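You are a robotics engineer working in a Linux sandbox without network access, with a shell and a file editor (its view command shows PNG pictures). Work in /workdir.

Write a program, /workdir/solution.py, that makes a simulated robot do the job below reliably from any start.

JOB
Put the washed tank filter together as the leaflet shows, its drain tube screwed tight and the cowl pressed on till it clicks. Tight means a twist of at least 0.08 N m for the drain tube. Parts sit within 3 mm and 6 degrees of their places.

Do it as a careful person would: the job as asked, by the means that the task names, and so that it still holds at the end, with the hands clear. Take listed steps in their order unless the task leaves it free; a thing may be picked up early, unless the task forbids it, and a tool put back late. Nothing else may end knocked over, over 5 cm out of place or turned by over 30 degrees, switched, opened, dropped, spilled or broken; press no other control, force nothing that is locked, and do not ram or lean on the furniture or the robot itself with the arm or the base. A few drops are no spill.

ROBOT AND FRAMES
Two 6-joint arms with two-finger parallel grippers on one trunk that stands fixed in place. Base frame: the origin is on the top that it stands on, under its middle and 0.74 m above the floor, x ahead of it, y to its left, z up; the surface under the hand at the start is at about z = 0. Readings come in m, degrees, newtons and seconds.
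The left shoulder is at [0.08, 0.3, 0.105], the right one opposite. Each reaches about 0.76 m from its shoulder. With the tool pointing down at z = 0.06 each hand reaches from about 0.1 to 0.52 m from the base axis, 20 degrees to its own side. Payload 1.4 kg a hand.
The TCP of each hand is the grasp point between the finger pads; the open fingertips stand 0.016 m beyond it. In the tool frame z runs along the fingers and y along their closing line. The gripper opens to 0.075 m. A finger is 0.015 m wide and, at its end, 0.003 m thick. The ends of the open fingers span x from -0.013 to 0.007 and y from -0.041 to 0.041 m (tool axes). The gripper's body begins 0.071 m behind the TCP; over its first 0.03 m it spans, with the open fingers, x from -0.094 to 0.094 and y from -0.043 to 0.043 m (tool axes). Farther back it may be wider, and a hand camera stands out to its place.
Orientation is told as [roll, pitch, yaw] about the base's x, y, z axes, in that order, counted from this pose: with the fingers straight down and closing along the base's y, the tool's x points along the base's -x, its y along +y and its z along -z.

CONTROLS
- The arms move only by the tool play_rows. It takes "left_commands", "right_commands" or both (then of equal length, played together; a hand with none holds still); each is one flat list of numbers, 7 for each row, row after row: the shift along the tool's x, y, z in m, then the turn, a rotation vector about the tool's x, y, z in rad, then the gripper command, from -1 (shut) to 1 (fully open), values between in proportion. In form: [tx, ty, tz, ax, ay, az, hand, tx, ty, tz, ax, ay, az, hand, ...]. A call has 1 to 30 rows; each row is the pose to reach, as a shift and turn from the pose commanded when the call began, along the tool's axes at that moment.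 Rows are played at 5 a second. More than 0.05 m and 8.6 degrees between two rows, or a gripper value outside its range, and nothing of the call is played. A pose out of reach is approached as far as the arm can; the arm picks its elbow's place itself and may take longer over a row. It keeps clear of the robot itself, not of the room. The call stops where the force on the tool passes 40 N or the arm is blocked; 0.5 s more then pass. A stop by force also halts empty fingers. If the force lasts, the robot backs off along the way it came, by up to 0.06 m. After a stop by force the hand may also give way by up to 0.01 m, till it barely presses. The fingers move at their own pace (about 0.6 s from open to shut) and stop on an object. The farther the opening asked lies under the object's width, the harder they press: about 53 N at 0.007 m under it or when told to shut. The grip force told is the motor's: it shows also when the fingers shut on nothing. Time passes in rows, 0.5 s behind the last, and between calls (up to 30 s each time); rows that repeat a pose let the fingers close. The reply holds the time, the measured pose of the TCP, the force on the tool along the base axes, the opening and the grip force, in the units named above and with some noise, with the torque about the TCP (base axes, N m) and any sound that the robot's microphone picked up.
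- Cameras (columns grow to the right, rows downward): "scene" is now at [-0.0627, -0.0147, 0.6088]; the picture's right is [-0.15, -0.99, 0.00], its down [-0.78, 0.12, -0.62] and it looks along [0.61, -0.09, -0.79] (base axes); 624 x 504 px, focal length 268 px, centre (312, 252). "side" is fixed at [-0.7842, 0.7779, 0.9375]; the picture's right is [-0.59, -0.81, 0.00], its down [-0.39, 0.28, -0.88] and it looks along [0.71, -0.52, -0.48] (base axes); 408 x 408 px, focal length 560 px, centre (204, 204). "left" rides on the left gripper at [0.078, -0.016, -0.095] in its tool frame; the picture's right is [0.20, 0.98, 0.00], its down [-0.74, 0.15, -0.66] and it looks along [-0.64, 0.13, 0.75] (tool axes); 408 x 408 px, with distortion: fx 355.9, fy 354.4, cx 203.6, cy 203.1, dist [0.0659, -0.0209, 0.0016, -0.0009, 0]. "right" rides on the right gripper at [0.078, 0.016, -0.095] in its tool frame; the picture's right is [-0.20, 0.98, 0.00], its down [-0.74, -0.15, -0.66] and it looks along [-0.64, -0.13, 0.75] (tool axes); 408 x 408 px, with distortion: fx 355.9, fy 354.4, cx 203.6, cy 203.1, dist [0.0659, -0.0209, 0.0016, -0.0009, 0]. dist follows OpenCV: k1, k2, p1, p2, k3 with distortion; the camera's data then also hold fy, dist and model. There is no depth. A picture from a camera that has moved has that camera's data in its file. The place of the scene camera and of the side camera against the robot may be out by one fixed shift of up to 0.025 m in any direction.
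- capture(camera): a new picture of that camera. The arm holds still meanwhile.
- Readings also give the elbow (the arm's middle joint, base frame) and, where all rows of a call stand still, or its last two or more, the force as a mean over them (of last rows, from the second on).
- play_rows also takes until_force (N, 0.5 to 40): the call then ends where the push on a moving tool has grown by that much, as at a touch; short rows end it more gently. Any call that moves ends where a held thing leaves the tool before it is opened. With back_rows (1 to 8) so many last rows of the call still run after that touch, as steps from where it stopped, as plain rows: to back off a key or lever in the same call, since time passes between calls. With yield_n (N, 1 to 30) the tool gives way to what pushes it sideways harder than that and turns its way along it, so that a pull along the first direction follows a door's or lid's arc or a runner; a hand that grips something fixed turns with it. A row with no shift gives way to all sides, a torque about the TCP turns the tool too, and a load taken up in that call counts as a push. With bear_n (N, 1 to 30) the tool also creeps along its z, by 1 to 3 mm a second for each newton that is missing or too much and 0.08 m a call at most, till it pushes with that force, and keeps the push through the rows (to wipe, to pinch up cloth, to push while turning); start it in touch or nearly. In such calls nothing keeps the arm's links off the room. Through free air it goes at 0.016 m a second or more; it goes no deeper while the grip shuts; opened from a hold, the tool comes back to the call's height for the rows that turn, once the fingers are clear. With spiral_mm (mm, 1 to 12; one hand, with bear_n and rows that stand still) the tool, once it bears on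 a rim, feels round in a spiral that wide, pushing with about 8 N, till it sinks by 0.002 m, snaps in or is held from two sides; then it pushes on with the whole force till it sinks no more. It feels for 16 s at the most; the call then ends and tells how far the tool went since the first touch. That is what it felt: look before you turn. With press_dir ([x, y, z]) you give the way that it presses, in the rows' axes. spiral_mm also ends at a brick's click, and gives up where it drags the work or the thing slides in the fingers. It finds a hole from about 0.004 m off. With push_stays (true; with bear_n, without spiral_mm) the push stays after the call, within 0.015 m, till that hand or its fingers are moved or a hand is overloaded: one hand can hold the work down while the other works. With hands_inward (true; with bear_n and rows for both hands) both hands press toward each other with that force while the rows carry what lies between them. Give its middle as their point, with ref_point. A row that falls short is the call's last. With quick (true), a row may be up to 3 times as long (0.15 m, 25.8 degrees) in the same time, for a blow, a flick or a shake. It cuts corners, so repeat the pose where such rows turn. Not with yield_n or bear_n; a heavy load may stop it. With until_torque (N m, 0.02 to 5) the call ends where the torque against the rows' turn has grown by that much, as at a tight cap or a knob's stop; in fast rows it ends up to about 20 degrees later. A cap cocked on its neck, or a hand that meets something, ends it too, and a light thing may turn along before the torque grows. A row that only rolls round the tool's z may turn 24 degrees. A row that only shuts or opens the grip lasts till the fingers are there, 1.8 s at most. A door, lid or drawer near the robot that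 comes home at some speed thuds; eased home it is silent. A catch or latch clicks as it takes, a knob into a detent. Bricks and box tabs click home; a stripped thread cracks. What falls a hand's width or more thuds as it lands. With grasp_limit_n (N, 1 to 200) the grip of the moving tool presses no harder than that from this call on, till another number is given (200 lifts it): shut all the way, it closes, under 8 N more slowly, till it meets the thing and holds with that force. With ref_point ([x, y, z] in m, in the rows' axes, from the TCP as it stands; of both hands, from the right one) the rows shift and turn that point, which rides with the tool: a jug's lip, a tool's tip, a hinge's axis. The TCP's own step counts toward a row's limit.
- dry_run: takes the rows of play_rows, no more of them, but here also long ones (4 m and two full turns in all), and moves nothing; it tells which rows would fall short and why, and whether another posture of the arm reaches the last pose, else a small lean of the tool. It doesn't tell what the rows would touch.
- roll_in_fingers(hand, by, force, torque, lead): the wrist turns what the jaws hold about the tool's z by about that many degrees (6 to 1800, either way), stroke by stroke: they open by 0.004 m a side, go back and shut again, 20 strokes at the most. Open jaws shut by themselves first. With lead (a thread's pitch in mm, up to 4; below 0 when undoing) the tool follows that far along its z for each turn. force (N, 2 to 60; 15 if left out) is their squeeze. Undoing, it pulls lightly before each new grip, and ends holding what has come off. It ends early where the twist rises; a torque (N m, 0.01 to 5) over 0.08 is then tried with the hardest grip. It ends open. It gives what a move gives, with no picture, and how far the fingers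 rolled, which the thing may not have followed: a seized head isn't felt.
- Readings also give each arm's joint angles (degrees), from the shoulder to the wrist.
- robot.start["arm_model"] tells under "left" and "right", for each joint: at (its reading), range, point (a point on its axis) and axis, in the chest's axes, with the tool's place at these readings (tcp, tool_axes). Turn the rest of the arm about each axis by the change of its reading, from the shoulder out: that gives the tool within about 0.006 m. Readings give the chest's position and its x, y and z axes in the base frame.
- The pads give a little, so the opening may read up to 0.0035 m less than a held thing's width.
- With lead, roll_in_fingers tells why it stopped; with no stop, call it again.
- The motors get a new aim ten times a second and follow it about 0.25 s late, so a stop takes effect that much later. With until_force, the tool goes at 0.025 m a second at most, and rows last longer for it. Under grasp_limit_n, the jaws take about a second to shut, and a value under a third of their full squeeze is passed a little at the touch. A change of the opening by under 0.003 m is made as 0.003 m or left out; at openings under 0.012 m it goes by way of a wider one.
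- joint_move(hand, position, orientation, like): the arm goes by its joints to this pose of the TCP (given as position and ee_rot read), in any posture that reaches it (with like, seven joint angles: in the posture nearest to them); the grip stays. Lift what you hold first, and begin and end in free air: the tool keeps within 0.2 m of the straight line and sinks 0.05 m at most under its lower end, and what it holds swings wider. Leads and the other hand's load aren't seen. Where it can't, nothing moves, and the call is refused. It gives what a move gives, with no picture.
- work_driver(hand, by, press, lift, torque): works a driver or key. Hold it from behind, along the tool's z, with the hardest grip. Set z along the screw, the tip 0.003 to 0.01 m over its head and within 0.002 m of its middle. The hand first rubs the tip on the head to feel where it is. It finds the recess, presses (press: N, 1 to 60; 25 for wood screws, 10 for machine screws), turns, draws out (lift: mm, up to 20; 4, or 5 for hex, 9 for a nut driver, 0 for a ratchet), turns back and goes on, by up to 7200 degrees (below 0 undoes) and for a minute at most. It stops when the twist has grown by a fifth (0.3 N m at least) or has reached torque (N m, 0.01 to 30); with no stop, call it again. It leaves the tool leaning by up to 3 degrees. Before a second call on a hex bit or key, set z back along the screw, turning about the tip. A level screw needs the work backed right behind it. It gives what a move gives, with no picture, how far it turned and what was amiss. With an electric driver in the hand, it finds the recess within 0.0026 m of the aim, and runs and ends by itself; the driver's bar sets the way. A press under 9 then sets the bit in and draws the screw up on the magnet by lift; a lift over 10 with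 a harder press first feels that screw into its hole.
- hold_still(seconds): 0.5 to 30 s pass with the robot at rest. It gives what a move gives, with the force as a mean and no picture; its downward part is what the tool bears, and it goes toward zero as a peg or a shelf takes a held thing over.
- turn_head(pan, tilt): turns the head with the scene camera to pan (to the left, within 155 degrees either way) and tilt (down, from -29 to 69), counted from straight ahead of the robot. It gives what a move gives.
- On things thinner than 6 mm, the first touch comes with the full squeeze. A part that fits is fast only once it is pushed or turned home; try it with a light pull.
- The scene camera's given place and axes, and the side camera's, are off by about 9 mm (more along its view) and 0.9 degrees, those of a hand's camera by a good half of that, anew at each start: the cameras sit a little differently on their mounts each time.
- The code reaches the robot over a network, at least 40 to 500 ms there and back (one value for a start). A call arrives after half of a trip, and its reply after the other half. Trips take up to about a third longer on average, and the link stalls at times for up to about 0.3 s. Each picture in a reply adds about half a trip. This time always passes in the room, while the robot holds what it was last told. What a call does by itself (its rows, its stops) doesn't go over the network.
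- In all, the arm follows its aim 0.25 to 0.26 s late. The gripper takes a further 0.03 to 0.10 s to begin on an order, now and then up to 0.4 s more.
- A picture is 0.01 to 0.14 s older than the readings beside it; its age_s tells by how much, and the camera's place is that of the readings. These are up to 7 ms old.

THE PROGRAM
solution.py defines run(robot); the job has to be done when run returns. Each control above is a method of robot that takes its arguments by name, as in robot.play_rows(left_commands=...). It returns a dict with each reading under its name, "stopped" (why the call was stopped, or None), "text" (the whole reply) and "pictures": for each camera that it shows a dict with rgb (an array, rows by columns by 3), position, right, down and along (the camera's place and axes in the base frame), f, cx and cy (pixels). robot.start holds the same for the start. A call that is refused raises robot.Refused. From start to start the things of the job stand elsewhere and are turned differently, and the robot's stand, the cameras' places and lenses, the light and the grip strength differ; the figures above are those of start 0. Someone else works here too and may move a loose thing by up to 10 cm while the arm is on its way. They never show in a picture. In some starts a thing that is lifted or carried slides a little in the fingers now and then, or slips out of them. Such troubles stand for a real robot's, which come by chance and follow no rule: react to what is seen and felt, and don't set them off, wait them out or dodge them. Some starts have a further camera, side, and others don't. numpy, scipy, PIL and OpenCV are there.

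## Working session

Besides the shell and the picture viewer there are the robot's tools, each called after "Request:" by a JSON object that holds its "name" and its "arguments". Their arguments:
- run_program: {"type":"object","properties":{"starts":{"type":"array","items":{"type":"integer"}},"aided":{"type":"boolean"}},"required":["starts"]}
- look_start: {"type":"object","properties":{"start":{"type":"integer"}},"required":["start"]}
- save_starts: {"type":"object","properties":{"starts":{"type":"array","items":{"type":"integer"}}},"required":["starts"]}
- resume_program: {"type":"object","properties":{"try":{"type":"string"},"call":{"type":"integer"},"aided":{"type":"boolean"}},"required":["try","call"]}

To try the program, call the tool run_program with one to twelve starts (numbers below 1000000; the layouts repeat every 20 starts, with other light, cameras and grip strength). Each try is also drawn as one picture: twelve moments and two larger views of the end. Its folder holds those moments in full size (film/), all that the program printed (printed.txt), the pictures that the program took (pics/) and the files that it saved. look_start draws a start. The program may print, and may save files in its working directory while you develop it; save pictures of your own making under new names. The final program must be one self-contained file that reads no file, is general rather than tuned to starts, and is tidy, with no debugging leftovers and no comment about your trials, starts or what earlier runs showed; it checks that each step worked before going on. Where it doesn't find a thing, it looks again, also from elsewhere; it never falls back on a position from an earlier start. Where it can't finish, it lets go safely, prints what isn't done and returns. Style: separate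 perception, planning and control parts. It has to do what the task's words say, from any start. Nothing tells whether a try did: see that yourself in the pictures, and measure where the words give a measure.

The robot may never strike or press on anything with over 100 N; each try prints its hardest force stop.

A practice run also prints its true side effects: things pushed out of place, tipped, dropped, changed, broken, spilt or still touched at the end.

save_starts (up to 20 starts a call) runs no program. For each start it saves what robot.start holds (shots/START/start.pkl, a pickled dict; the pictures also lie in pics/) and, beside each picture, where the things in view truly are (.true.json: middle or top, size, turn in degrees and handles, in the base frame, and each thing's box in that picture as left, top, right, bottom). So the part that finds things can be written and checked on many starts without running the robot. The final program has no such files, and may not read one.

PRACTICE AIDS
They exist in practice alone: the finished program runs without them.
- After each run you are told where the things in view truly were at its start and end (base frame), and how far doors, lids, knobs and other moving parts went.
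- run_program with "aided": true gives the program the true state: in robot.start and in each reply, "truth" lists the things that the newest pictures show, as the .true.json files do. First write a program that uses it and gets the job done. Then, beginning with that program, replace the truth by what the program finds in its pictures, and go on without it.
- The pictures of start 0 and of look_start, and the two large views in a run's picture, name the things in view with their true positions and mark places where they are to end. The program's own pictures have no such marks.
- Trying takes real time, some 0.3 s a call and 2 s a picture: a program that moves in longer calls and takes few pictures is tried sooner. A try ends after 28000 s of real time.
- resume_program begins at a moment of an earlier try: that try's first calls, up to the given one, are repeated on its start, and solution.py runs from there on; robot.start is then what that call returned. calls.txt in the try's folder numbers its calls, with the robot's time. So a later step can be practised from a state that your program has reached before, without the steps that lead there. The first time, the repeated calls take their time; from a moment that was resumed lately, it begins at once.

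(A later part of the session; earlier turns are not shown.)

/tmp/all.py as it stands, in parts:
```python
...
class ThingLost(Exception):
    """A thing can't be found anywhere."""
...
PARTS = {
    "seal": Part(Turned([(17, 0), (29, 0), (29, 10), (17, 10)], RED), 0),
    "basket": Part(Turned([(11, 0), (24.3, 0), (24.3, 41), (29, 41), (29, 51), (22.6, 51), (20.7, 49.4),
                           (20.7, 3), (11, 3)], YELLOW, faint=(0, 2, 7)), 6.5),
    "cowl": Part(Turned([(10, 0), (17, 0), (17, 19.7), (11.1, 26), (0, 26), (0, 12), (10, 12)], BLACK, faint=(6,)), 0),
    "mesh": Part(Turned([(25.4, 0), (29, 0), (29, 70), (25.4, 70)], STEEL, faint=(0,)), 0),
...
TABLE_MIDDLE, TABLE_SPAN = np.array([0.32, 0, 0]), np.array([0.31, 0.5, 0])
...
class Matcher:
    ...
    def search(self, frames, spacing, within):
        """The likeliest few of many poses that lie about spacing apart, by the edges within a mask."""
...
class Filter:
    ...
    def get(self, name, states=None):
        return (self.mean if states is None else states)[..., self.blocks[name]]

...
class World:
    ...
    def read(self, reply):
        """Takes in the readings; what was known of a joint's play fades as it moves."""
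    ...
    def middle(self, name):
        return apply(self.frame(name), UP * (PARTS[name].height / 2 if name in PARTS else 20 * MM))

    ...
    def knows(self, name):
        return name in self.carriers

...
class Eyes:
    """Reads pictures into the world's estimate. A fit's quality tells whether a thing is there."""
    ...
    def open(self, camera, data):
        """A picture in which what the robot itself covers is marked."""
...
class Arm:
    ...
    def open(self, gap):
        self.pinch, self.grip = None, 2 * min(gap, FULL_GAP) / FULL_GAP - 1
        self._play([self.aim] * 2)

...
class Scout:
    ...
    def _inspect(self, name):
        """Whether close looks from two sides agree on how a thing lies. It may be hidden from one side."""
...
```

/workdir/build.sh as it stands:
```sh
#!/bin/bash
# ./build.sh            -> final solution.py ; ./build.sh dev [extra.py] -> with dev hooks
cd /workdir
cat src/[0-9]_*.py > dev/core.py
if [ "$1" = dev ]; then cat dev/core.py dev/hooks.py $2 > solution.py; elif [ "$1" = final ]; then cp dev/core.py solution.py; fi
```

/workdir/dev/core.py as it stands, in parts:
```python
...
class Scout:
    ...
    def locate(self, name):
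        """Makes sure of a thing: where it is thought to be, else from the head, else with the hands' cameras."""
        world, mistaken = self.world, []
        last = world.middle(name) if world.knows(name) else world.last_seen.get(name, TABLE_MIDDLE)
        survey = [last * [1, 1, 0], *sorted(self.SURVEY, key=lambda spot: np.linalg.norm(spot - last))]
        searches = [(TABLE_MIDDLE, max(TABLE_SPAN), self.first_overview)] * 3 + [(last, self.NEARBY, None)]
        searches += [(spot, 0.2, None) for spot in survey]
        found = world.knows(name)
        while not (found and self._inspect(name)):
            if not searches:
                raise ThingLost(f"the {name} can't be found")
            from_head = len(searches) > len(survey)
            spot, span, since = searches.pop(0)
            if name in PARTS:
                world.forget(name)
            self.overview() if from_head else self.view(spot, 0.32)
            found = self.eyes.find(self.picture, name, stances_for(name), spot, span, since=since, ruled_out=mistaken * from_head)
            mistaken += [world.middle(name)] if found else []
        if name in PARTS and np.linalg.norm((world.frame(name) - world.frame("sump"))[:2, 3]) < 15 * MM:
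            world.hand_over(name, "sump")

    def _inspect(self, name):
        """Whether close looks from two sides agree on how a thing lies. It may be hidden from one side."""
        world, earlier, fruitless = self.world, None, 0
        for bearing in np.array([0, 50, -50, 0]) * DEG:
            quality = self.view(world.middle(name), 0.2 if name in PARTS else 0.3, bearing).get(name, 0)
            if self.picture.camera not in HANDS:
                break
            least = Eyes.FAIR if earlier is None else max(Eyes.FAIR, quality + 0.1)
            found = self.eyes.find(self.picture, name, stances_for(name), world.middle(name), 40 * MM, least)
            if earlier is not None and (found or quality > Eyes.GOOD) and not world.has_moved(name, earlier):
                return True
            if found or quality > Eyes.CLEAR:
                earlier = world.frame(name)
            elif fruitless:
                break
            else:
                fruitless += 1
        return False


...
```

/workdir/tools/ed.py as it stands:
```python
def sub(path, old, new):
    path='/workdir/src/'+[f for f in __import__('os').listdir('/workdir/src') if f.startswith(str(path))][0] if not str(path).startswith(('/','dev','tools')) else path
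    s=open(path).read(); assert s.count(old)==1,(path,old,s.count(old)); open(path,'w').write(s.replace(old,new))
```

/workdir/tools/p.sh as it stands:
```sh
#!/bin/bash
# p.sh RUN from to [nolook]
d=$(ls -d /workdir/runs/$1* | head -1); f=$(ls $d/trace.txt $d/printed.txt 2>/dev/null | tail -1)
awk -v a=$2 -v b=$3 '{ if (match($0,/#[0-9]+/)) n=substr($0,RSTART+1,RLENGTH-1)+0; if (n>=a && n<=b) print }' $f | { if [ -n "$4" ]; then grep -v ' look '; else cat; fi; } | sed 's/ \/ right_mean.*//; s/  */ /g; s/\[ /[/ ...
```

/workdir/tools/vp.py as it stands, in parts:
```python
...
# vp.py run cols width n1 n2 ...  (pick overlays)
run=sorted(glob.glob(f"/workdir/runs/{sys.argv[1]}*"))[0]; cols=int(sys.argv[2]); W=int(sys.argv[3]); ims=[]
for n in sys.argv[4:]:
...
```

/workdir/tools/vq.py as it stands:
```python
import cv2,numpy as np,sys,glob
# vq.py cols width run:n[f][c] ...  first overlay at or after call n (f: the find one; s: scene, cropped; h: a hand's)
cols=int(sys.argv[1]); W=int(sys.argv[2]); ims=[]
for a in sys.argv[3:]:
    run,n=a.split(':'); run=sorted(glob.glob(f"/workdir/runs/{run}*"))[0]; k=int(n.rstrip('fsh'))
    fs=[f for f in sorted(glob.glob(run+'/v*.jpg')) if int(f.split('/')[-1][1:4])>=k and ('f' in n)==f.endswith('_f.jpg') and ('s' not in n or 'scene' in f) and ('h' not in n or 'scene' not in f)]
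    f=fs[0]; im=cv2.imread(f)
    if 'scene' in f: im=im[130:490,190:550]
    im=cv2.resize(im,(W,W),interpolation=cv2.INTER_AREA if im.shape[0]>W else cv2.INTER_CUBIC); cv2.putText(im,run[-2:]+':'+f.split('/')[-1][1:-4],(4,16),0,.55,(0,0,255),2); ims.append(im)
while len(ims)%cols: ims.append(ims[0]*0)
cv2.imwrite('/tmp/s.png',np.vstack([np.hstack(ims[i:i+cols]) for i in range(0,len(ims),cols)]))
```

View /tmp/s.png

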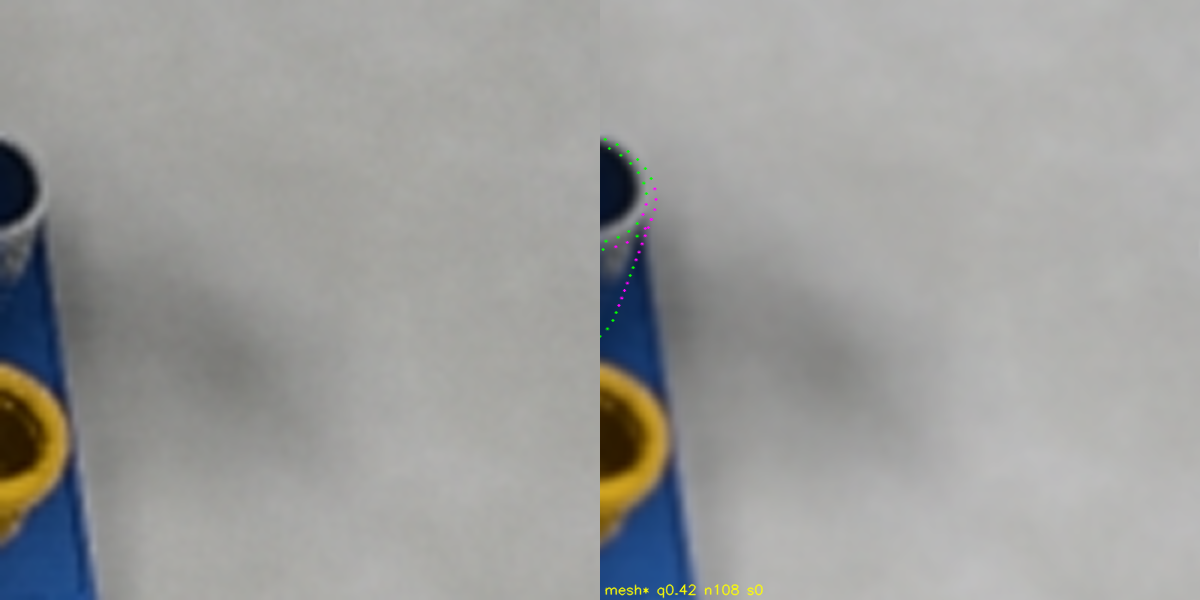

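```bash
cd /workdir && cat > tools/locs.py <<'E'
# locs.py RUN... the last close looks of each locate
import re,glob,sys
for r in sys.argv[1:]:
  for d in sorted(glob.glob(f'/workdir/runs/{r}_*')):
    name=None
    try: lines=open(d+'/trace.txt').read().split('\n')
    except OSError: continue
    for l in lines:
        if l.startswith('==') or l.startswith('GRASP'):
            if name and name in ('mesh','tube','cowl'): print(d[-12:],n0,name,' '.join(seq[-7:]))
            m=re.match(r'== #(\d+) locate (\w+)',l); name=m[2] if m else None; n0=m and m[1]; seq=[]
        elif name:
            m=re.search(r'look (\w+) .*?'+name+r'(!\S+|\*)? q(\S+)',l)
            if m and m[1]!='scene': seq.append(('L!' if m[2] else 'L')+m[3][1:])
            m=re.search(r'find '+name+r' up,\S+ in (\w+) span (\S+) -> q(\S+)',l)
            if m: seq.append(('S' if m[1]=='scene' else 'H' if float(m[2])>.1 else 'f')+m[3][1:])
E
python tools/locs.py 034 035 036 037 038 039 040
```

```text
/034_start75 276 tube S.41 L.03 f.00 S.44 L!.71 f.71 L.76
/035_start79 367 cowl S.69 L.57 f.82 L.80
/035_start79 410 cowl L.24 f.81 L.82
036_start100 270 cowl L.72 L.80 f.81 L.86
036_start104 88 mesh L.60 L.75 f.76 L.65
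036_start104 133 mesh S.62 L!.62 f.66 L.61
037_start104 81 mesh L.58 L.69 f.71 L.62
037_start113 81 mesh L.70 L.70 f.74 L.65
037_start115 83 mesh L.65 L.60 f.66 L.69
037_start116 311 tube S.66 L.68 f.63 L.56
037_start116 368 tube S.63 L.65 f.58 L.30
037_start116 423 tube H.41 L.32 f.00 H.47 L.55 f.56 L.44
037_start116 459 tube L.32 f.51 L!.56
037_start119 233 tube S.68 L!.60 f.58 L.45
038_start133 82 mesh L.66 L.68 f.70 L.64
038_start133 187 tube f.00 H.00 H.00 H.47 L.16 f.58 L.76
038_start141 222 tube L!.70 f.69 L.64
038_start141 307 cowl L.78 f.82 L.85
039_start132 167 tube S.50 L.76 f.75 L.70
039_start132 339 cowl L.82 L.85 f.85 L.89
039_start138 82 mesh L.71 L.73 f.77 L.63
039_start138 198 tube S.52 L!.82 f.00 L.66
039_start144 96 mesh S.52 L!.44 L.52 f.64 L.63
039_start144 193 tube S.00 S.00 S.00 S.49 L.73 f.73 L.77
039_start152 4 mesh L.05 f.00 H.49 L.74 L.83 f.83 L.66
039_start152 192 tube S.47 L.71 f.62 L.43
039_start153 115 mesh H.42 L.00 f.00 H.00 H.40 L.00 f.00
039_start159 171 tube S.69 L.63 L.59 L.68 f.72 L.62
039_start159 213 tube S.49 L.63 f.53 L.49
/039_start84 281 cowl L.00 L.84 f.82 L.88
040_start138 4 mesh S.00 S.46 L.16 L.13 f.54 L!.41 f.00
040_start138 122 mesh L.16 f.00 H.48 L.24 f.53 L!.44 f.00
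040_start138 581 mesh L.14 f.00 H.67 L.73 f.76 L.64 f.00
040_start138 1016 tube S.55 L.68 f.67 L.55 f.00
040_start159 87 mesh L.71 L.68 f.71 L.67 f.00
040_start167 183 tube S.64 L.57 f.57 L.67 f.00
040_start170 291 cowl L.85 L.85 f.84 L.90 f.00
040_start174 111 mesh S.56 L.69 L.69 f.67 L.74 f.00
040_start176 163 tube S.65 L.78 f.78 L.78 f.00
```

```bash
cd /workdir && python - <<'E'
exec(open('/workdir/tools/ed.py').read())
sub(5,'''        last = world.middle(name) if world.knows(name) else world.last_seen.get(name, TABLE_MIDDLE)
        survey = [last * [1, 1, 0], *sorted(self.SURVEY, key=lambda spot: np.linalg.norm(spot - last))]
        searches = [(TABLE_MIDDLE, max(TABLE_SPAN), self.first_overview)] * 3 + [(last, self.NEARBY, None)]
        searches += [(spot, 0.2, None) for spot in survey]
        found = world.knows(name)
        while not (found and self._inspect(name)):
            if not searches:
                raise ThingLost(f"the {name} can't be found")
            from_head = len(searches) > len(survey)
            spot, span, since = searches.pop(0)
''','''        laid_out = world.middle("board") if name in PARTS else TABLE_MIDDLE
        last = (world.middle(name) if world.knows(name) else world.last_seen.get(name, laid_out)) * [1, 1, 0]
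        searches = [(True, TABLE_MIDDLE, max(TABLE_SPAN), self.first_overview)] * 3
        searches += [(False, last, 0.2, None), (True, last, self.NEARBY, None)]
        searches += [(False, spot, 0.2, None) for spot in sorted(self.SURVEY, key=lambda spot: np.linalg.norm(spot - last))]
        found = world.knows(name)
        while not (found and self._inspect(name)):
            if not searches:
                raise ThingLost(f"the {name} can't be found")
            from_head, spot, span, since = searches.pop(0)
''')
sub(5,'''        """Whether close looks from two sides agree on how a thing lies. It may be hidden from one side."""
        world, earlier, fruitless = self.world, None, 0
''','''        """Whether close looks from two sides agree on how a thing lies. It may be hidden from one side.

        The mesh has no colour of its own, so other round edges can half pass for it.
        """
        world, earlier, fruitless = self.world, None, 0
        agreeing = Eyes.FAIR if name == "mesh" else Eyes.GOOD
''')
sub(5,'(found or quality > Eyes.GOOD) and not world.has_moved','(found or quality > agreeing) and not world.has_moved')
E
./build.sh dev; W=190 tools/p.sh 040_start138 793 845 | grep -v "find\|mesh on\|move(" | sed 's/ | board[^|]*//; s/ | cowl[^|]*//'
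```

```text
 #793 look right corr [-0.17 -0.15 0.11]: board q0.92 n70 s0 | tube q0.87 n156 s1 | sump q0.42 n149 s0 | mesh q0.36 n35 s0
 tube on sump [65.72 -199.68 43.06] axis [-0.65 0.75 0.1] in hand [109.85 -0.04 13.54] axis [-1. 0. -0.04]
== #793 put tube (1673s)
 #795 right travel(2) at [323.94 125.83 230.47] miss [-1. -0.12 -3.43 -0.64 0.05 0.2] F [-0.2, -0.7, -1.7] Tz 0.02 gap 28.5 31.2
 #796 look scene corr None: basket q0.89 n74 s0| sump q0.50 n135 s0| mesh q0.63 n40 s0
 #797 look right corr [0. -0. -0.]: tube q0.92 n156 s0
 tube on sump [-2.81 -1.43 119.78] axis [-0.11 0.48] in hand [109.59 -0.12 14.18] axis [-1. 0. -0.04]
 #799 left travel(2) at [177.17 208.74 211.08] miss [-0.16 0.23 1.65 -0.19 -0.49 -0.21] F [0.1, 1.1, -0.7] Tz -0.04 gap 74.5 0.0
 #800 look left corr [-0.49 -0.46 -1.44]: basket q0.84 n130 s2| sump q0.45 n157 s0 | tube q0.83 n96 s14 | mesh q0.78 n57 s8
 basket on sump [-2.45 -0.64 50.62] axis [0.33 0.31] 
 tube on sump [0.51 -4.8 122.53] axis [-0.22 0.89] in hand [109.74 -0.04 13.5] axis [-1. 0. -0.04]
 #801 look right corr [-0.05 -0.11 -0.11]: tube q0.93 n156 s1
 tube on sump [0.59 -4.8 122.5] axis [-0.28 0.83] in hand [109.64 -0.06 13.79] axis [-1. 0. -0.04]
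== #801 enter tube (1683s)
 #803 look left corr [-0.19 0. -0.13]: basket q0.81 n118 s5| sump q0.48 n157 s1 | tube q0.72 n80 s1 | mesh q0.78 n56 s3
 basket on sump [-2.37 -0.52 50.56] axis [0.37 0.33] 
 tube on sump [-3.22 0.72 59.05] axis [0.05 -0.13] in hand [109.64 -0.05 13.72] axis [-1. 0. -0.04]
 #804 look right corr [-0. -0.03 -0.06]: tube q0.94 n156 s1
 tube on sump [-3.16 0.72 59.03] axis [0.02 -0.15] in hand [109.59 -0.06 13.85] axis [-1. 0. -0.04]
 #808 right settle(4) at [324.17 126.16 166.77] miss [-0.36 0.07 0.14 0.03 -0.06 -0.] F [0.1, 0.2, -1.0] Tz 0.01 gap 28.5 30.6
 #809 look left corr [-0.1 0.07 -0.04]: basket q0.80 n118 s1| sump q0.47 n158 s0 | tube q0.67 n72 s1 | mesh q0.78 n56 s1
 basket on sump [-2.33 -0.47 50.57] axis [0.35 0.32] 
 tube on sump [-2.36 -0.71 56.55] axis [-0.08 -0.02] in hand [109.59 -0.05 13.82] axis [-1. 0. -0.04]
 #810 look right corr [-0. -0.02 -0.03]: tube q0.94 n156 s1
 tube on sump [-2.32 -0.71 56.54] axis [-0.1 -0.03] in hand [109.56 -0.07 13.9] axis [-1. 0. -0.04]
 #810 right settle(0) at [324.34 125.83 167.08] miss [-0.2 -0.32 0.45 0.03 -0.1 -0.03] F [0.1, 0.2, -1.0] Tz 0.01 gap 28.5 30.6
 #812 look left corr [-0.06 0.04 -0.05]: basket q0.82 n118 s5| sump q0.46 n158 s0 | tube q0.67 n65 s1 | mesh q0.79 n56 s1
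 basket on sump [-2.25 -0.38 50.54] axis [0.33 0.31] 
 tube on sump [-1.9 -0.14 48.51] axis [-0.01 0.19] in hand [109.17 -0.18 12.44] axis [-1. 0. -0.03]
 #813 look right corr [0.07 -0.3 0.26]: tube q0.93 n149 s6
 tube on sump [-1.38 0.48 48.25] axis [-0.26 -0.32] in hand [109.65 0. 13.54] axis [-1. 0. -0.04]
== #813 enter tube (1695s)
 #815 look left corr [-0.06 -0.06 -0.09]: basket q0.73 n120 s6| sump q0.45 n159 s0 | mesh q0.80 n58 s1 | tube q0.59 n55 s1
 basket on sump [-2.21 -0.3 50.53] axis [0.32 0.28] 
 tube on sump [1.26 0.03 33.93] axis [-0.15 -0.28] in hand [109.69 0.02 13.41] axis [-1. 0. -0.04]
 #816 look right corr [-2.17 0.62 0.23]: basket q0.78 n120 s13 | tube q0.90 n112 s1 | mesh q0.92 n60 s7
 basket on sump [-2.57 -0.17 50.76] axis [0.48 0.25] 
 tube on sump [-0.14 0.78 34.46] axis [-0.54 -0.24] in hand [109.38 -0.08 13.92] axis [-1. 0. -0.04]
 #822 right settle(6) at [327.49 126.18 140.54] miss [0.52 -0.25 -0.34 -0.22 0.03 0.02] F [0.9, 2.0, -1.7] Tz -0.03 gap 28.5 30.6
 #823 look left corr [-0.11 -0.08 -0.27]: basket q0.72 n118 s9| sump q0.41 n159 s1 | mesh q0.80 n56 s1 | tube q0.51 n52 s1
 basket on sump [-2.51 -0.11 50.81] axis [0.48 0.22] 
 tube on sump [0.7 -1.22 29.93] axis [0.05 0.25] in hand [109.43 -0.07 13.81] axis [-1. 0. -0.04]
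 #824 look right corr [-2.58 1.2 0.74]: basket q0.78 n128 s16 | tube q0.91 n104 s0 | mesh!(0.66) q0.80 n74 s1
 basket on sump [-2.48 -0.14 50.78] axis [0.5 0.24] 
 tube on sump [-1.75 0.28 30.73] axis [-0.03 0.13] in hand [109.38 -0.1 13.92] axis [-1. 0. -0.04]
 #826 right settle(2) at [326.77 126.85 141.24] miss [-0.2 0.34 0.34 -0.15 -0.1 0.24] F [-0.7, -0.9, -1.0] Tz 0.0 gap 28.5 31.6
 #828 look left corr [-0.23 0.83 0.67]: basket!(0.48) q0.76 n117 s0 | sump q0.59 n151 s4| mesh q0.80 n57 s6 | tube q0.55 n47 s1
 basket on sump [-0.99 1.6 52.41] axis [0.77 0.09] 
 tube on sump [0.96 1.67 27.38] axis [-0.31 -0.7] in hand [108.75 -0.05 13.04] axis [-1. -0. -0.03]
 #829 look right corr [-0.05 -0.03 0.52]: basket q0.91 n137 s2 | tube q0.87 n93 s1 | mesh q0.87 n83 s3
 basket on sump [-0.75 1.61 51.98] axis [0.78 0.05] 
 tube on sump [1.39 2.17 27.08] axis [-0.53 -0.9] in hand [109.58 -0.19 13.56] axis [-1. 0. -0.04]
 #831 look left corr [-0.09 0.13 0.15]: basket q0.77 n116 s3| sump q0.56 n159 s1 | mesh q0.80 n57 s0 | tube q0.57 n52 s1
 basket on sump [-0.81 1.51 52.03] axis [0.76 0.05] 
 tube on sump [-0.15 1.6 32.95] axis [-0.08 -0.19] in hand [109.56 -0.22 13.5] axis [-1. 0. -0.04]
 #832 look right corr [0.94 -0.47 -0.36]: basket q0.78 n157 s11 | tube q0.88 n107 s0 | mesh q0.78 n68 s5
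 basket on sump [-0.73 1.43 52.] axis [0.67 0.04] 
 tube on sump [0.82 1.14 32.57] axis [-0.1 -0.2] in hand [109.57 -0.15 13.66] axis [-1. 0. -0.04]
 #834 right settle(2) at [327.27 127.21 141.46] miss [0.07 0.48 0.39 0.01 -0.02 -0.03] F [0.8, 0.4, -0.1] Tz 0.0 gap 28.5 30.4
 #835 look left corr [-0.08 0.06 0.06]: basket q0.78 n117 s1| sump q0.56 n160 s0 | mesh q0.82 n57 s0 | tube q0.63 n50 s0
 basket on sump [-0.76 1.39 52.05] axis [0.66 0.04] 
 tube on sump [0.25 0.32 30.97] axis [-0.02 0.02] in hand [109.56 -0.16 13.64] axis [-1. 0. -0.04]
 #836 look right corr [-0.28 0.25 -0.17]: basket q0.79 n155 s4 | tube q0.89 n103 s0 | mesh q0.77 n74 s1
 basket on sump [-0.77 1.34 52.03] axis [0.68 0.07] 
 tube on sump [-0.05 0.62 30.8] axis [-0.02 -0.01] in hand [109.55 -0.15 13.7] axis [-1. 0. -0.04]
 #840 right settle(4) at [326.77 127.03 141.92] miss [-0.43 0.3 0.86 0.14 -0.22 -0.06] F [1.4, -0.3, 0.9] Tz 0.01 gap 28.5 30.6
 #842 look left corr [-0.03 0.05 0.04]: basket q0.75 n116 s4 | sump q0.55 n160 s0| mesh q0.83 n56 s0 | tube q0.58 n49 s1
 basket on sump [-0.84 1.26 52.05] axis [0.66 0.07] 
 tube on sump [-0.83 1.38 26.63] axis [0.19 -0.23] in hand [109.14 -0.05 11.96] axis [-1. 0. -0.02]
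 #843 look right corr [-0.32 0.31 0.23]: basket q0.87 n149 s3 | tube q0.83 n87 s7 | mesh q0.89 n85 s1
 basket on sump [-0.87 1.21 52.07] axis [0.64 0.09] 
 tube on sump [-0.42 2.66 26.45] axis [-0.17 -0.73] in hand [109.53 -0.28 13.12] axis [-1. 0. -0.03]
 #845 look left corr [-0.08 0.06 0.04]: basket q0.78 n116 s2| sump q0.57 n160 s0 | mesh q0.78 n56 s1 | tube q0.55 n52 s0
 basket on sump [-0.89 1.17 52.1] axis [0.64 0.1] 
 tube on sump [0.97 -0.43 31.55] axis [0. 0.13] in hand [109.53 -0.28 13.1] axis [-1. 0. -0.03]
```

```bash
cd /workdir && ls runs/040_start138/v8[0-3]*; python tools/vq.py 3 600 040_start138:799h 040_start138:800h 040_start138:812h 040_start138:813h 040_start138:826h 040_start138:827h
```

```text
runs/040_start138/v800_left.jpg
runs/040_start138/v801_right.jpg
runs/040_start138/v803_left.jpg
runs/040_start138/v804_right.jpg
runs/040_start138/v809_left.jpg
runs/040_start138/v810_right.jpg
runs/040_start138/v812_left.jpg
runs/040_start138/v813_right.jpg
runs/040_start138/v815_left.jpg
runs/040_start138/v816_right.jpg
runs/040_start138/v823_left.jpg
runs/040_start138/v824_right.jpg
runs/040_start138/v828_left.jpg
runs/040_start138/v829_right.jpg
runs/040_start138/v831_left.jpg
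runs/040_start138/v832_right.jpg
runs/040_start138/v835_left.jpg
runs/040_start138/v836_right.jpg
```

View /tmp/s.png

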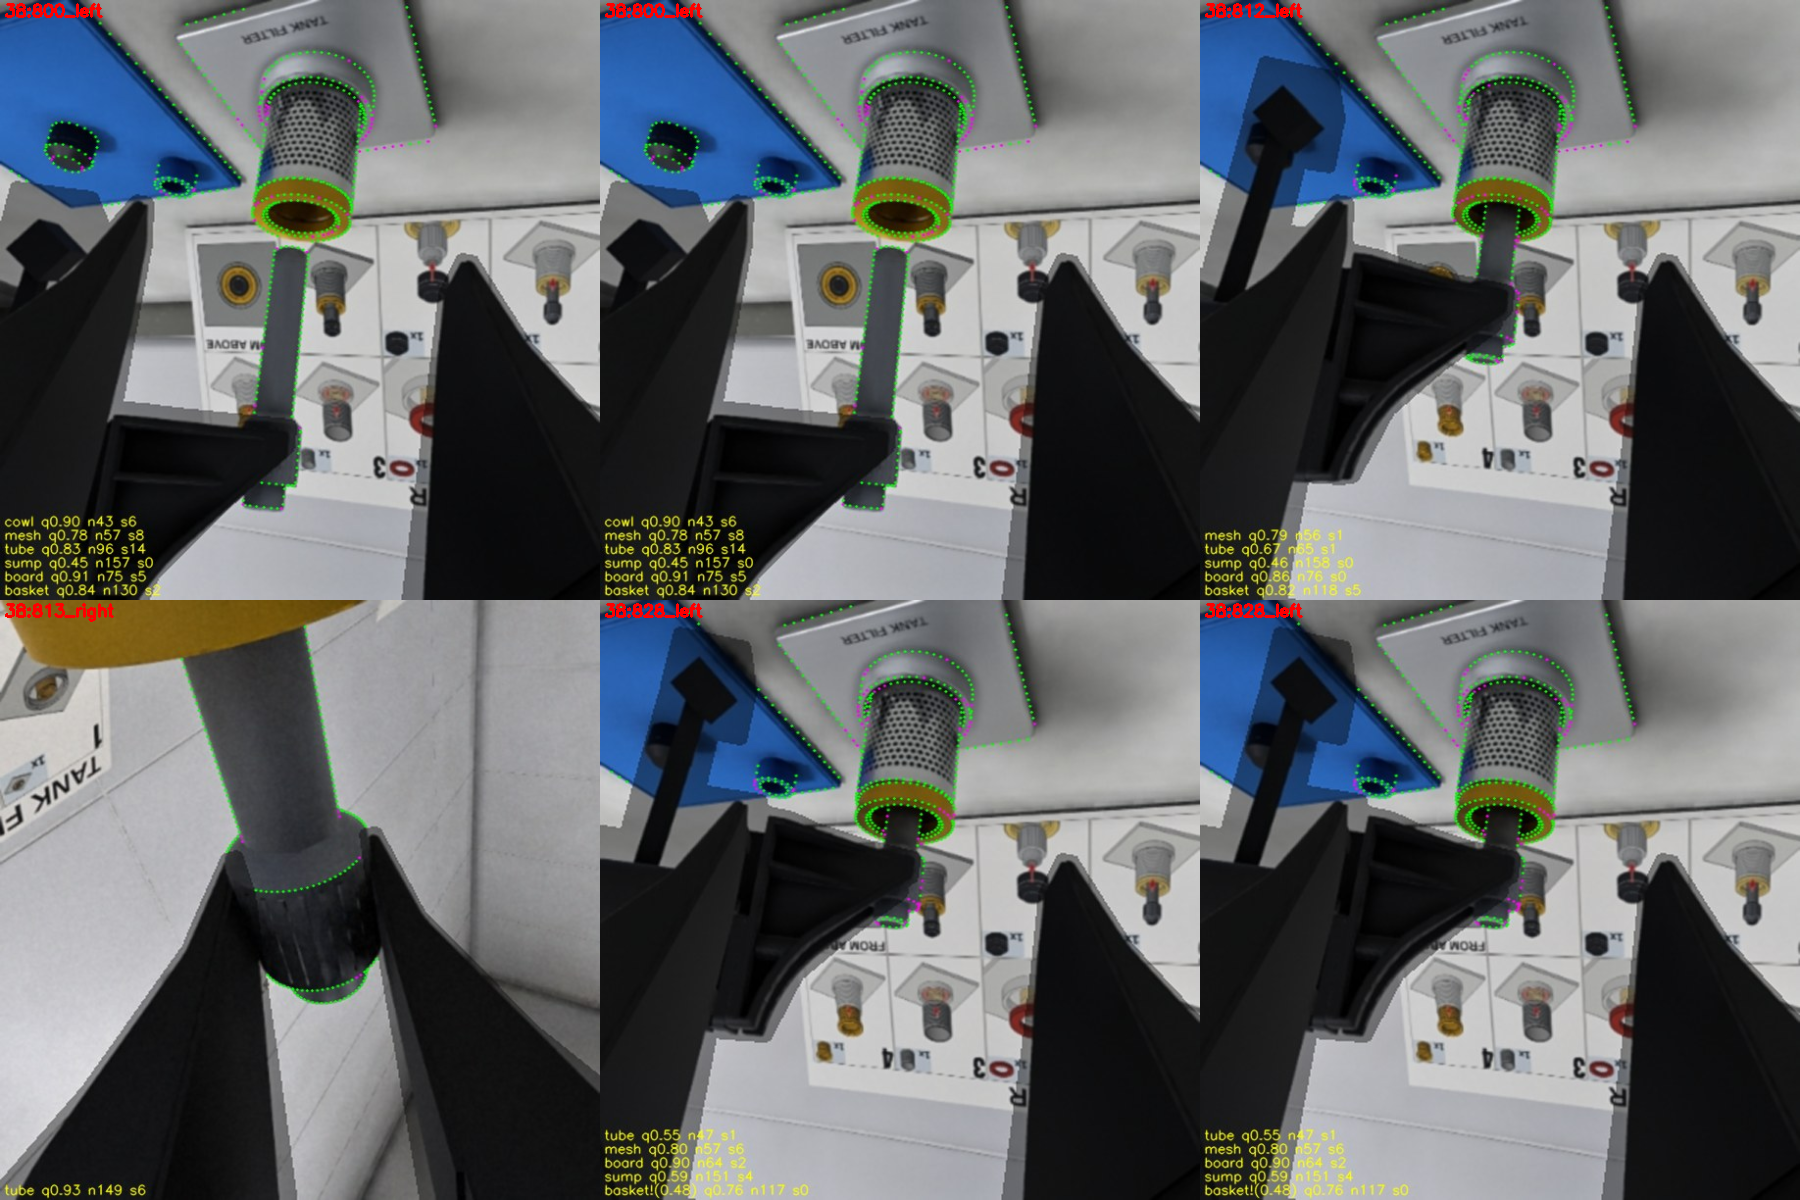

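```bash
cd /workdir && cat > tools/offer_log.py <<'E'
# offer_log.py RUN_start from to : foot before/after each downward feel
import re,sys,glob
d=glob.glob(f'/workdir/runs/{sys.argv[1]}*')[0]; a,b=map(int,sys.argv[2:4]); n=0; last={}; prev=''; pend=None
for l in open(d+'/trace.txt'):
    m=re.search(r'#(\d+)',l); n=int(m[1]) if m else n
    if not a<=n<=b: continue
    l=re.sub(r'\s+',' ',l).replace('[ ','[').replace(' ]',']')
    m=re.match(r' (tube|basket) on sump (\[.*?\]) axis (\[.*?\])',l)
    if m: last[m[1]]=m[2]+m[3]
    m=re.match(r' #\d+ \w+ (move|settle|press)\(\d+\) at \S+ \S+ \S+ miss \[(\S+ \S+ \S+).*? F (\[.*?\])',l)
    if m or l.startswith('==') or l.startswith('Set'):
        if pend: print('      after',last.get('tube'),'basket',last.get('basket')); pend=None
        if not m: print(l); continue
        if m[1]=='press' or m[1]=='move' and prev=='settle': print(f'#{n}',m[1],'before',last.get('tube'),'miss',m[2],'F',m[3]); pend=1
        prev=m[1]
E
python tools/offer_log.py 040_start138 813 1081; python tools/offer_log.py 040_start148 165 270
```

```text
== #813 enter tube (1695s) 
#827 move before [-1.75 0.28 30.73][-0.03 0.13] miss 0.19 0.7 5.02 F [0.2, 0.8, 0.8]
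      after [1.39 2.17 27.08][-0.53 -0.9] basket [-0.75 1.61 51.98][0.78 0.05]
#841 move before [-0.05 0.62 30.8][-0.02 -0.01] miss -0.57 1.16 4.96 F [-1.4, -1.9, 0.4]
      after [-0.42 2.66 26.45][-0.17 -0.73] basket [-0.87 1.21 52.07][0.64 0.09]
#856 move before [0.35 0.69 30.68][-0.02 -0.01] miss -0.8 1.41 6.14 F [0.1, -0.8, -1.2]
      after [1.71 2.52 27.63][-0.57 -0.77] basket [-0.48 2.2 53.22][2.19 0.49]
#868 move before [-0.96 0.14 30.85][-0.09 -0.01] miss 0.88 0.24 6.99 F [-2.0, -0.9, 0.6]
      after [0.71 1.89 27.98][-0.69 -0.91] basket [-1.58 1.26 52.67][0.52 0.]
#878 move before [-0.1 1.27 30.22][0.22 0.05] miss -0.67 1.75 6.98 F [-0.6, -0.9, -2.5]
      after [1.17 4.55 28.33][-0.79 -1.07] basket [-0.99 3.15 53.84][2.12 1.23]
#898 move before [-0.98 0.09 30.58][0.01 -0.14] miss -0.45 0.96 7.63 F [-1.3, 0.1, -2.8]
      after [0.35 1.74 28.31][-0.78 -1.11] basket [-1.61 1.48 53.44][1.37 -0.07]
Setback: the tube doesn't go into its opening 
== #900 recover (1829s) 
== #909 fit tube (1846s) 
== #909 put tube (1846s) 
== #918 enter tube (1858s) 
#930 move before [-0.79 -0.64 56.45][-0.02 -0.08] miss 0.6 1.18 6.12 F [-1.3, -1.1, -1.6]
      after [0.48 2.44 53.01][-0.49 -0.86] basket [-0.21 1.09 53.12][1.37 0.74]
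#948 move before [-0.89 0.79 58.5][-0.04 0.08] miss -0.61 0.11 -0.3 F [0.7, 0.0, -1.4]
      after [-1.16 1.12 47.84][-0.18 0.08] basket [-1.06 1.19 53.41][0.56 0.23]
== #950 enter tube (1890s) 
#959 move before [0.17 0.61 30.03][0.11 0.01] miss 0.13 0.9 7.37 F [-0.5, -1.8, 0.1]
      after [1.21 2.31 28.26][-0.65 -0.8] basket [-1.03 1.13 53.41][0.43 0.21]
#973 move before [-0.52 -0.59 29.59][-0.09 -0.11] miss -0.03 0.9 7.03 F [0.6, 2.3, 0.4]
      after [1.06 2.94 28.36][-0.65 -0.92] basket [-0.93 2.04 53.78][1.67 0.55]
#991 move before [0.14 1.1 30.9][0.14 -0.18] miss 0.2 1.91 7.11 F [-0.9, -1.1, 2.9]
      after [1.43 -0.55 23.1][-1.89 -0.1] basket [-1.44 -1.03 51.63][9.37 0.64]
#996 press before [1.43 -0.55 23.1][-1.89 -0.1] miss 0.62 -0.62 3.2 F [-2.8, -2.8, -0.5]
      after [4.22 1.98 26.69][-1.2 -0.74] basket [1.54 0.47 55.95][10.86 0.25]
#1000 press before [4.22 1.98 26.69][-1.2 -0.74] miss 2.7 0.94 6.03 F [0.4, 0.0, -0.9]
      after [2.57 1.99 27.81][-0.69 -0.45] basket [0.2 0.75 57.44][12.93 -0.5]
Setback: the tube doesn't go home 
== #1002 recover (1978s) 
== #1011 fit tube (1997s) 
== #1016 locate tube (2005s) 
#1033 move before [-123.63 -416.09 10.48][1. -0.03 0.06] miss 2.43 0.92 -0.64 F [0.9, -0.8, 0.1]
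      after [-120.95 -415.74 43.65][1. -0.03 0.07] basket [1.21 0.05 54.01][0.08 -0.34]
== #1034 put tube (2052s) 
== #1041 enter tube (2063s) 
#1053 move before [-1.69 -0.58 56.18][0.03 0.15] miss -0.23 0.49 0.76 F [0.4, 2.1, -1.0]
      after [-1.55 -0.19 45.7][-0.26 0.28] basket [-0.98 -0.43 51.53][0.3 0.2]
== #1055 enter tube (2078s) 
#1070 move before [2.94 1.8 39.02][-0.56 -0.62] miss -0.78 1.13 4.58 F [-0.9, -2.3, -1.0]
      after [-2.15 2.63 20.28][0.27 -0.22] basket [-1.31 1.57 52.15][0.41 0.14]
#1075 press before [-2.15 2.63 20.28][0.27 -0.22] miss -1.95 1.85 -0.1 F [1.1, 0.5, -0.9]
      after [-2.38 2.46 20.18][0.39 -0.24] basket [-1.14 1.42 52.17][0.41 0.19]
== #1081 screw_tube (2113s) 
#173 move before [-2.92 0.07 58.94][0.14 -0.13] miss -0.05 -0.35 0.74 F [-0.9, 0.1, -1.3]
      after [-2.79 0.74 48.45][0.04 0.04] basket [-2.43 0.77 53.82][0.21 -0.18]
== #174 enter tube (412s) 
#189 move before [-1.37 0.01 30.03][0.15 0.04] miss -0.94 0.38 8.04 F [0.4, -0.5, 6.0]
      after [-1.53 -0.04 28.56][-0.01 0.23] basket [-2.1 0.7 53.75][0.04 -0.09]
#207 move before [-1.56 0.62 30.24][0.24 0.07] miss -1.15 0.26 8.07 F [-0.5, 0.7, 4.7]
      after [-1.83 0.19 28.75][-0.07 0.24] basket [-2.03 0.63 53.82][-0. -0.04]
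#228 move before [-5.59 1.08 28.53][0.01 0.13] miss -3.36 0.65 8.4 F [1.6, 0.3, 7.0]
      after [-9.68 1.87 27.14][0.17 0.45] basket [-5.74 1.05 55.85][9.59 -1.18]
Setback: something holds the left hand back 
== #234 recover (541s) 
== #243 fit tube (561s) 
== #243 put tube (561s) 
== #251 enter tube (577s) 
#261 move before [-0.28 -0.36 57.1][-0.03 0.06] miss -0.42 0.32 -0.3 F [-3.0, 0.8, -3.0]
      after [-1.01 -0.32 44.82][0.4 -0.16] basket [-0.12 -0.54 51.51][-0.28 -0.14]
== #263 enter tube (592s) 
```

```bash
cd /workdir && W=180 tools/p.sh 040_start148 88 175 | grep -v "find\|travel\|open(" | sed 's/ | board[^|]*//; s/ | cowl[^|]*//; s/ | tube[^|]*//; s/ in hand.*//; s/ F \[.*//; s/ at \[[^]]*\]//' | awk '/fit tube/{exit} {print}' | cut -c1-130
```

```text
 #88 left move(1) miss [-0.22 0.91 -3.6 0.31 0.05 -0.02]
 #89 look left corr [-0.68 0.86 -1.16]: mesh q0.52 n211 s3| cowl q0.68 n63 s2
 mesh on sump [51.74 -261.34 37.19] axis [0.56 0.28]
== #89 put mesh (244s)
 #92 look scene corr None: basket q0.80 n114 s0| sump q0.50 n133 s0
 #93 look left corr [-1.36 1.29 -1.85]: sump q0.29 n242 s2 | mesh q0.66 n213 s2| cowl q0.85 n17 s0
 mesh on sump [-2.04 0.11 50.69] axis [0.49 -1.28]
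== #93 enter mesh (258s)
 #94 left move(1) miss [-0.79 0.94 -0.12 0.01 0.18 0.08]
 #95 look left corr [0.28 0.3 0.19]: sump q0.29 n270 s5 | mesh q0.66 n213 s0
 mesh on sump [-0.63 1.32 33.07] axis [0.12 -0.05]
 #98 left settle(3) miss [-0.13 -0.55 -0.08 0.09 0.21 -0.06]
 #99 look left corr [-0.38 0.25 -0.21]: sump q0.37 n280 s4 | mesh q0.66 n213 s0
 mesh on sump [-0.72 -0.21 30.18] axis [0.26 -0.15]
 #101 left settle(2) miss [-0.05 0.54 0.29 -0.04 0.12 0.08]
 #102 left move(1) miss [-0.63 -0.17 2.58 -0.15 -0.09 0.08]
 #103 look left corr [-0.55 -0.24 -0.04]: sump q0.33 n280 s2 | mesh q0.59 n183 s0
 mesh on sump [-1.47 -0.16 23.32] axis [0.1 -0.2]
 #104 left move(1) miss [-1.53 -0.75 2.8 -0.08 -0.21 -0.17]
 pressed: tip [-2.22 -1.06 55.19]
 pressed: tip [-1.85 -1.53 56.2] F None [6.1, -2.8, 1.5] T [0.03, 0.06, -0.07] lag [0.11 0.02 0.19 -0.11 0.15 0.1]
 #106 left press(2) miss [-1.67 -1.25 2.92 0. -0.26 -0.23]
 #107 look left corr [0.27 0.79 -0.04]: sump q0.32 n279 s6 | mesh q0.60 n177 s0
 mesh on sump [-1.73 -0.14 23.5] axis [0.22 -0.31]
 pressed: tip [-1.43 0.47 54.41]
 pressed: tip [-0.9 0.17 55.9] F None [3.0, -3.8, 0.8] T [0.09, 0.07, 0.1] lag [-0. 0.04 0.29 -0.23 0. -0.]
 #109 left press(2) miss [-0.95 0.54 2.76 0.19 0.04 -0.07]
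 #110 look left corr [-0.62 -0.59 0.06]: sump q0.31 n280 s2 | mesh q0.56 n181 s0
 mesh on sump [-1.43 0.27 23.46] axis [0.18 -0.62]
 #112 left move(1) miss [2.2 -1.85 2.04 -0.42 -0.75 -0.1]
 #113 look left corr [-0.1 0.05 -0.44]: mesh q0.71 n209 s3 | sump q0.34 n155 s5| cowl q0.86 n34 s0
 mesh on sump [-3.83 1.28 23.47] axis [0.37 -0.53] 
== #113 fit basket (313s)
 #114 look scene corr None: basket q0.80 n114 s0| sump q0.51 n119 s0| mesh q0.49 n26 s0
GRASP basket upright left cost 1.9 tilt 22 h 44 q [-63. 34. 74. 49. 1. 1.] home 0.5s
 #118 look left corr [-0.49 -1.38 -1.36]: basket q0.79 n263 s2
 #119 left move(1) miss [-1.59 0.96 -0.64 0.14 0.22 -0.21]
 #120 look left corr [0.66 -0.14 0.46]: basket q0.77 n329 s1
 #121 left move(1) miss [-1.13 -0.14 -0.32 0.03 0.05 -0.05]
 #123 left settle(2) miss [0.52 0.54 -1.33 0.07 -0.04 0.29]
 #124 look left corr [0.54 -0. 0.18]: basket q0.78 n353 s1
 #125 left grasp(1)
 #126 look left corr [0.66 -0.09 -0.51]: basket q0.75 n315 s0
 basket on sump [-47.41 -266.66 7.28] axis [-0.57 0.55]
 #127 left move(1) miss [-0.94 0.73 -1.32 0.3 0.17 -0.1]
 #128 look left corr [-0. -0.05 0.52]: basket q0.77 n315 s0
 basket on sump [-48.61 -265.62 41.47] axis [-0.38 0.23]
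== #128 put basket (337s)
 #131 look scene corr None: board q0.92 n113 s0 | sump q0.50 n121 s0| mesh q0.60 n62 s1
 #132 look left corr [-0.02 -1.52 0.25]: basket q0.72 n315 s0| tube q0.82 n74 s0 | mesh q0.66 n57 s1| sump q0.32 n15 s0
 basket on sump [-1.81 -0.56 116.8] axis [0.17 0.04]
 mesh on sump [-3.04 0.77 23.17] axis [0.35 -0.55] 
== #132 enter basket (345s)
 #133 left move(1) miss [0.09 -0.34 0.13 -0.06 -0.08 -0.01]
 #134 look left corr [0.54 0.02 0.06]: basket q0.76 n315 s0| mesh q0.70 n108 s1| sump q0.29 n24 s0
 basket on sump [-1.97 -0.28 98.39] axis [-0.11 0.1]
 mesh on sump [-3.2 0.8 23.35] axis [0.44 -0.55] 
 #135 left settle(1) miss [-0.14 -0.3 -0.18 -0.05 -0.01 -0.12]
 #136 look left corr [0.3 0.48 -0.04]: basket q0.74 n315 s0| mesh q0.68 n111 s3| sump q0.27 n30 s0
 basket on sump [-2.65 0.3 95.63] axis [-0. -0.]
 mesh on sump [-3.31 0.82 23.47] axis [0.49 -0.53] 
 #136 left settle(0) miss [0.06 0.13 -0.33 0. -0. -0.03]
 #137 left move(1) miss [0.06 0.23 0.72 -0.08 -0.38 0.11]
 #138 look left corr [0.25 0.07 0.1]: basket q0.68 n274 s0| mesh q0.66 n122 s1| sump q0.26 n40 s2
 basket on sump [-2.7 0.76 85.55] axis [-0.08 -0.14]
 mesh on sump [-3.41 0.85 23.55] axis [0.51 -0.53] 
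 #139 left move(1) miss [0.59 0.07 0.92 -0.08 -0.12 -0.04]
 pressed: tip [-2.38 1.11 96.24]
 pressed: tip [-1.34 1. 96.92] F None [1.3, 0.6, 1.0] T [0.05, 0.03, 0.03] lag [-0.09 -0.01 0.12 0.09 -0.03 -0.08]
 #141 left press(2) miss [1.26 0.7 0.68 -0.18 -0.52 0.1]
 #142 look left corr [-0.69 -0.56 0.1]: basket q0.72 n247 s0| sump q0.36 n120 s6 | mesh q0.60 n100 s0
 basket on sump [-3.08 0.99 53.78] axis [0.46 -0.33]
 mesh on sump [-3.41 0.87 23.55] axis [0.51 -0.53] 
 #144 left move(1) miss [1.34 0.07 -0.31 -0.33 -0.42 0.17]
 #145 look left corr [0. 0.17 -0.06]: basket q0.87 n230 s0| mesh q0.66 n66 s1 | sump q0.26 n48 s3| tube q0.75 n21 s0
 basket on sump [-3.14 0.8 53.85] axis [0.24 -0.08] 
 mesh on sump [-3.46 0.88 23.59] axis [0.54 -0.53] 
```

```bash
cd /workdir && grep "look left.*sump" runs/040_start148/trace.txt | sed 's/corr.*sump/sump/; s/|.*//' | head -30 | tr '\n' ';' | sed 's/  */ /g; s/look left //g'; python tools/vq.py 3 620 040_start148:5h 040_start148:30h 040_start148:62h 040_start148:93h 040_start148:99h 040_start148:113h
```

```text
 #7 sump q0.50 n416 s3 ; #26 sump q0.50 n384 s2; #28 sump q0.44 n365 s1; #33 sump q0.43 n375 s2; #39 sump q0.42 n395 s2; #43 sump q0.33 n390 s0; #46 sump q0.39 n359 s3; #49 sump q0.40 n411 s1; #51 sump q0.36 n424 s5; #65 sump q0.45 n557 s4; #67 sump q0.37 n587 s4; #93 sump q0.29 n242 s2 ; #95 sump q0.29 n270 s5 ; #99 sump q0.37 n280 s4 ; #103 sump q0.33 n280 s2 ; #107 sump q0.32 n279 s6 ; #110 sump q0.31 n280 s2 ; #113 sump q0.34 n155 s5 ; #132 sump q0.32 n15 s0; #134 sump q0.29 n24 s0; #136 sump q0.27 n30 s0; #138 sump q0.26 n40 s2 ; #142 sump q0.36 n120 s6 ; #145 sump q0.26 n48 s3 ; #169 sump q0.33 n15 s0; #174 sump q0.18 n20 s0; #176 sump q0.28 n32 s0; #181 sump q0.28 n34 s0; #190 sump q0.27 n36 s0; #192 sump q0.32 n30 s0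;
```

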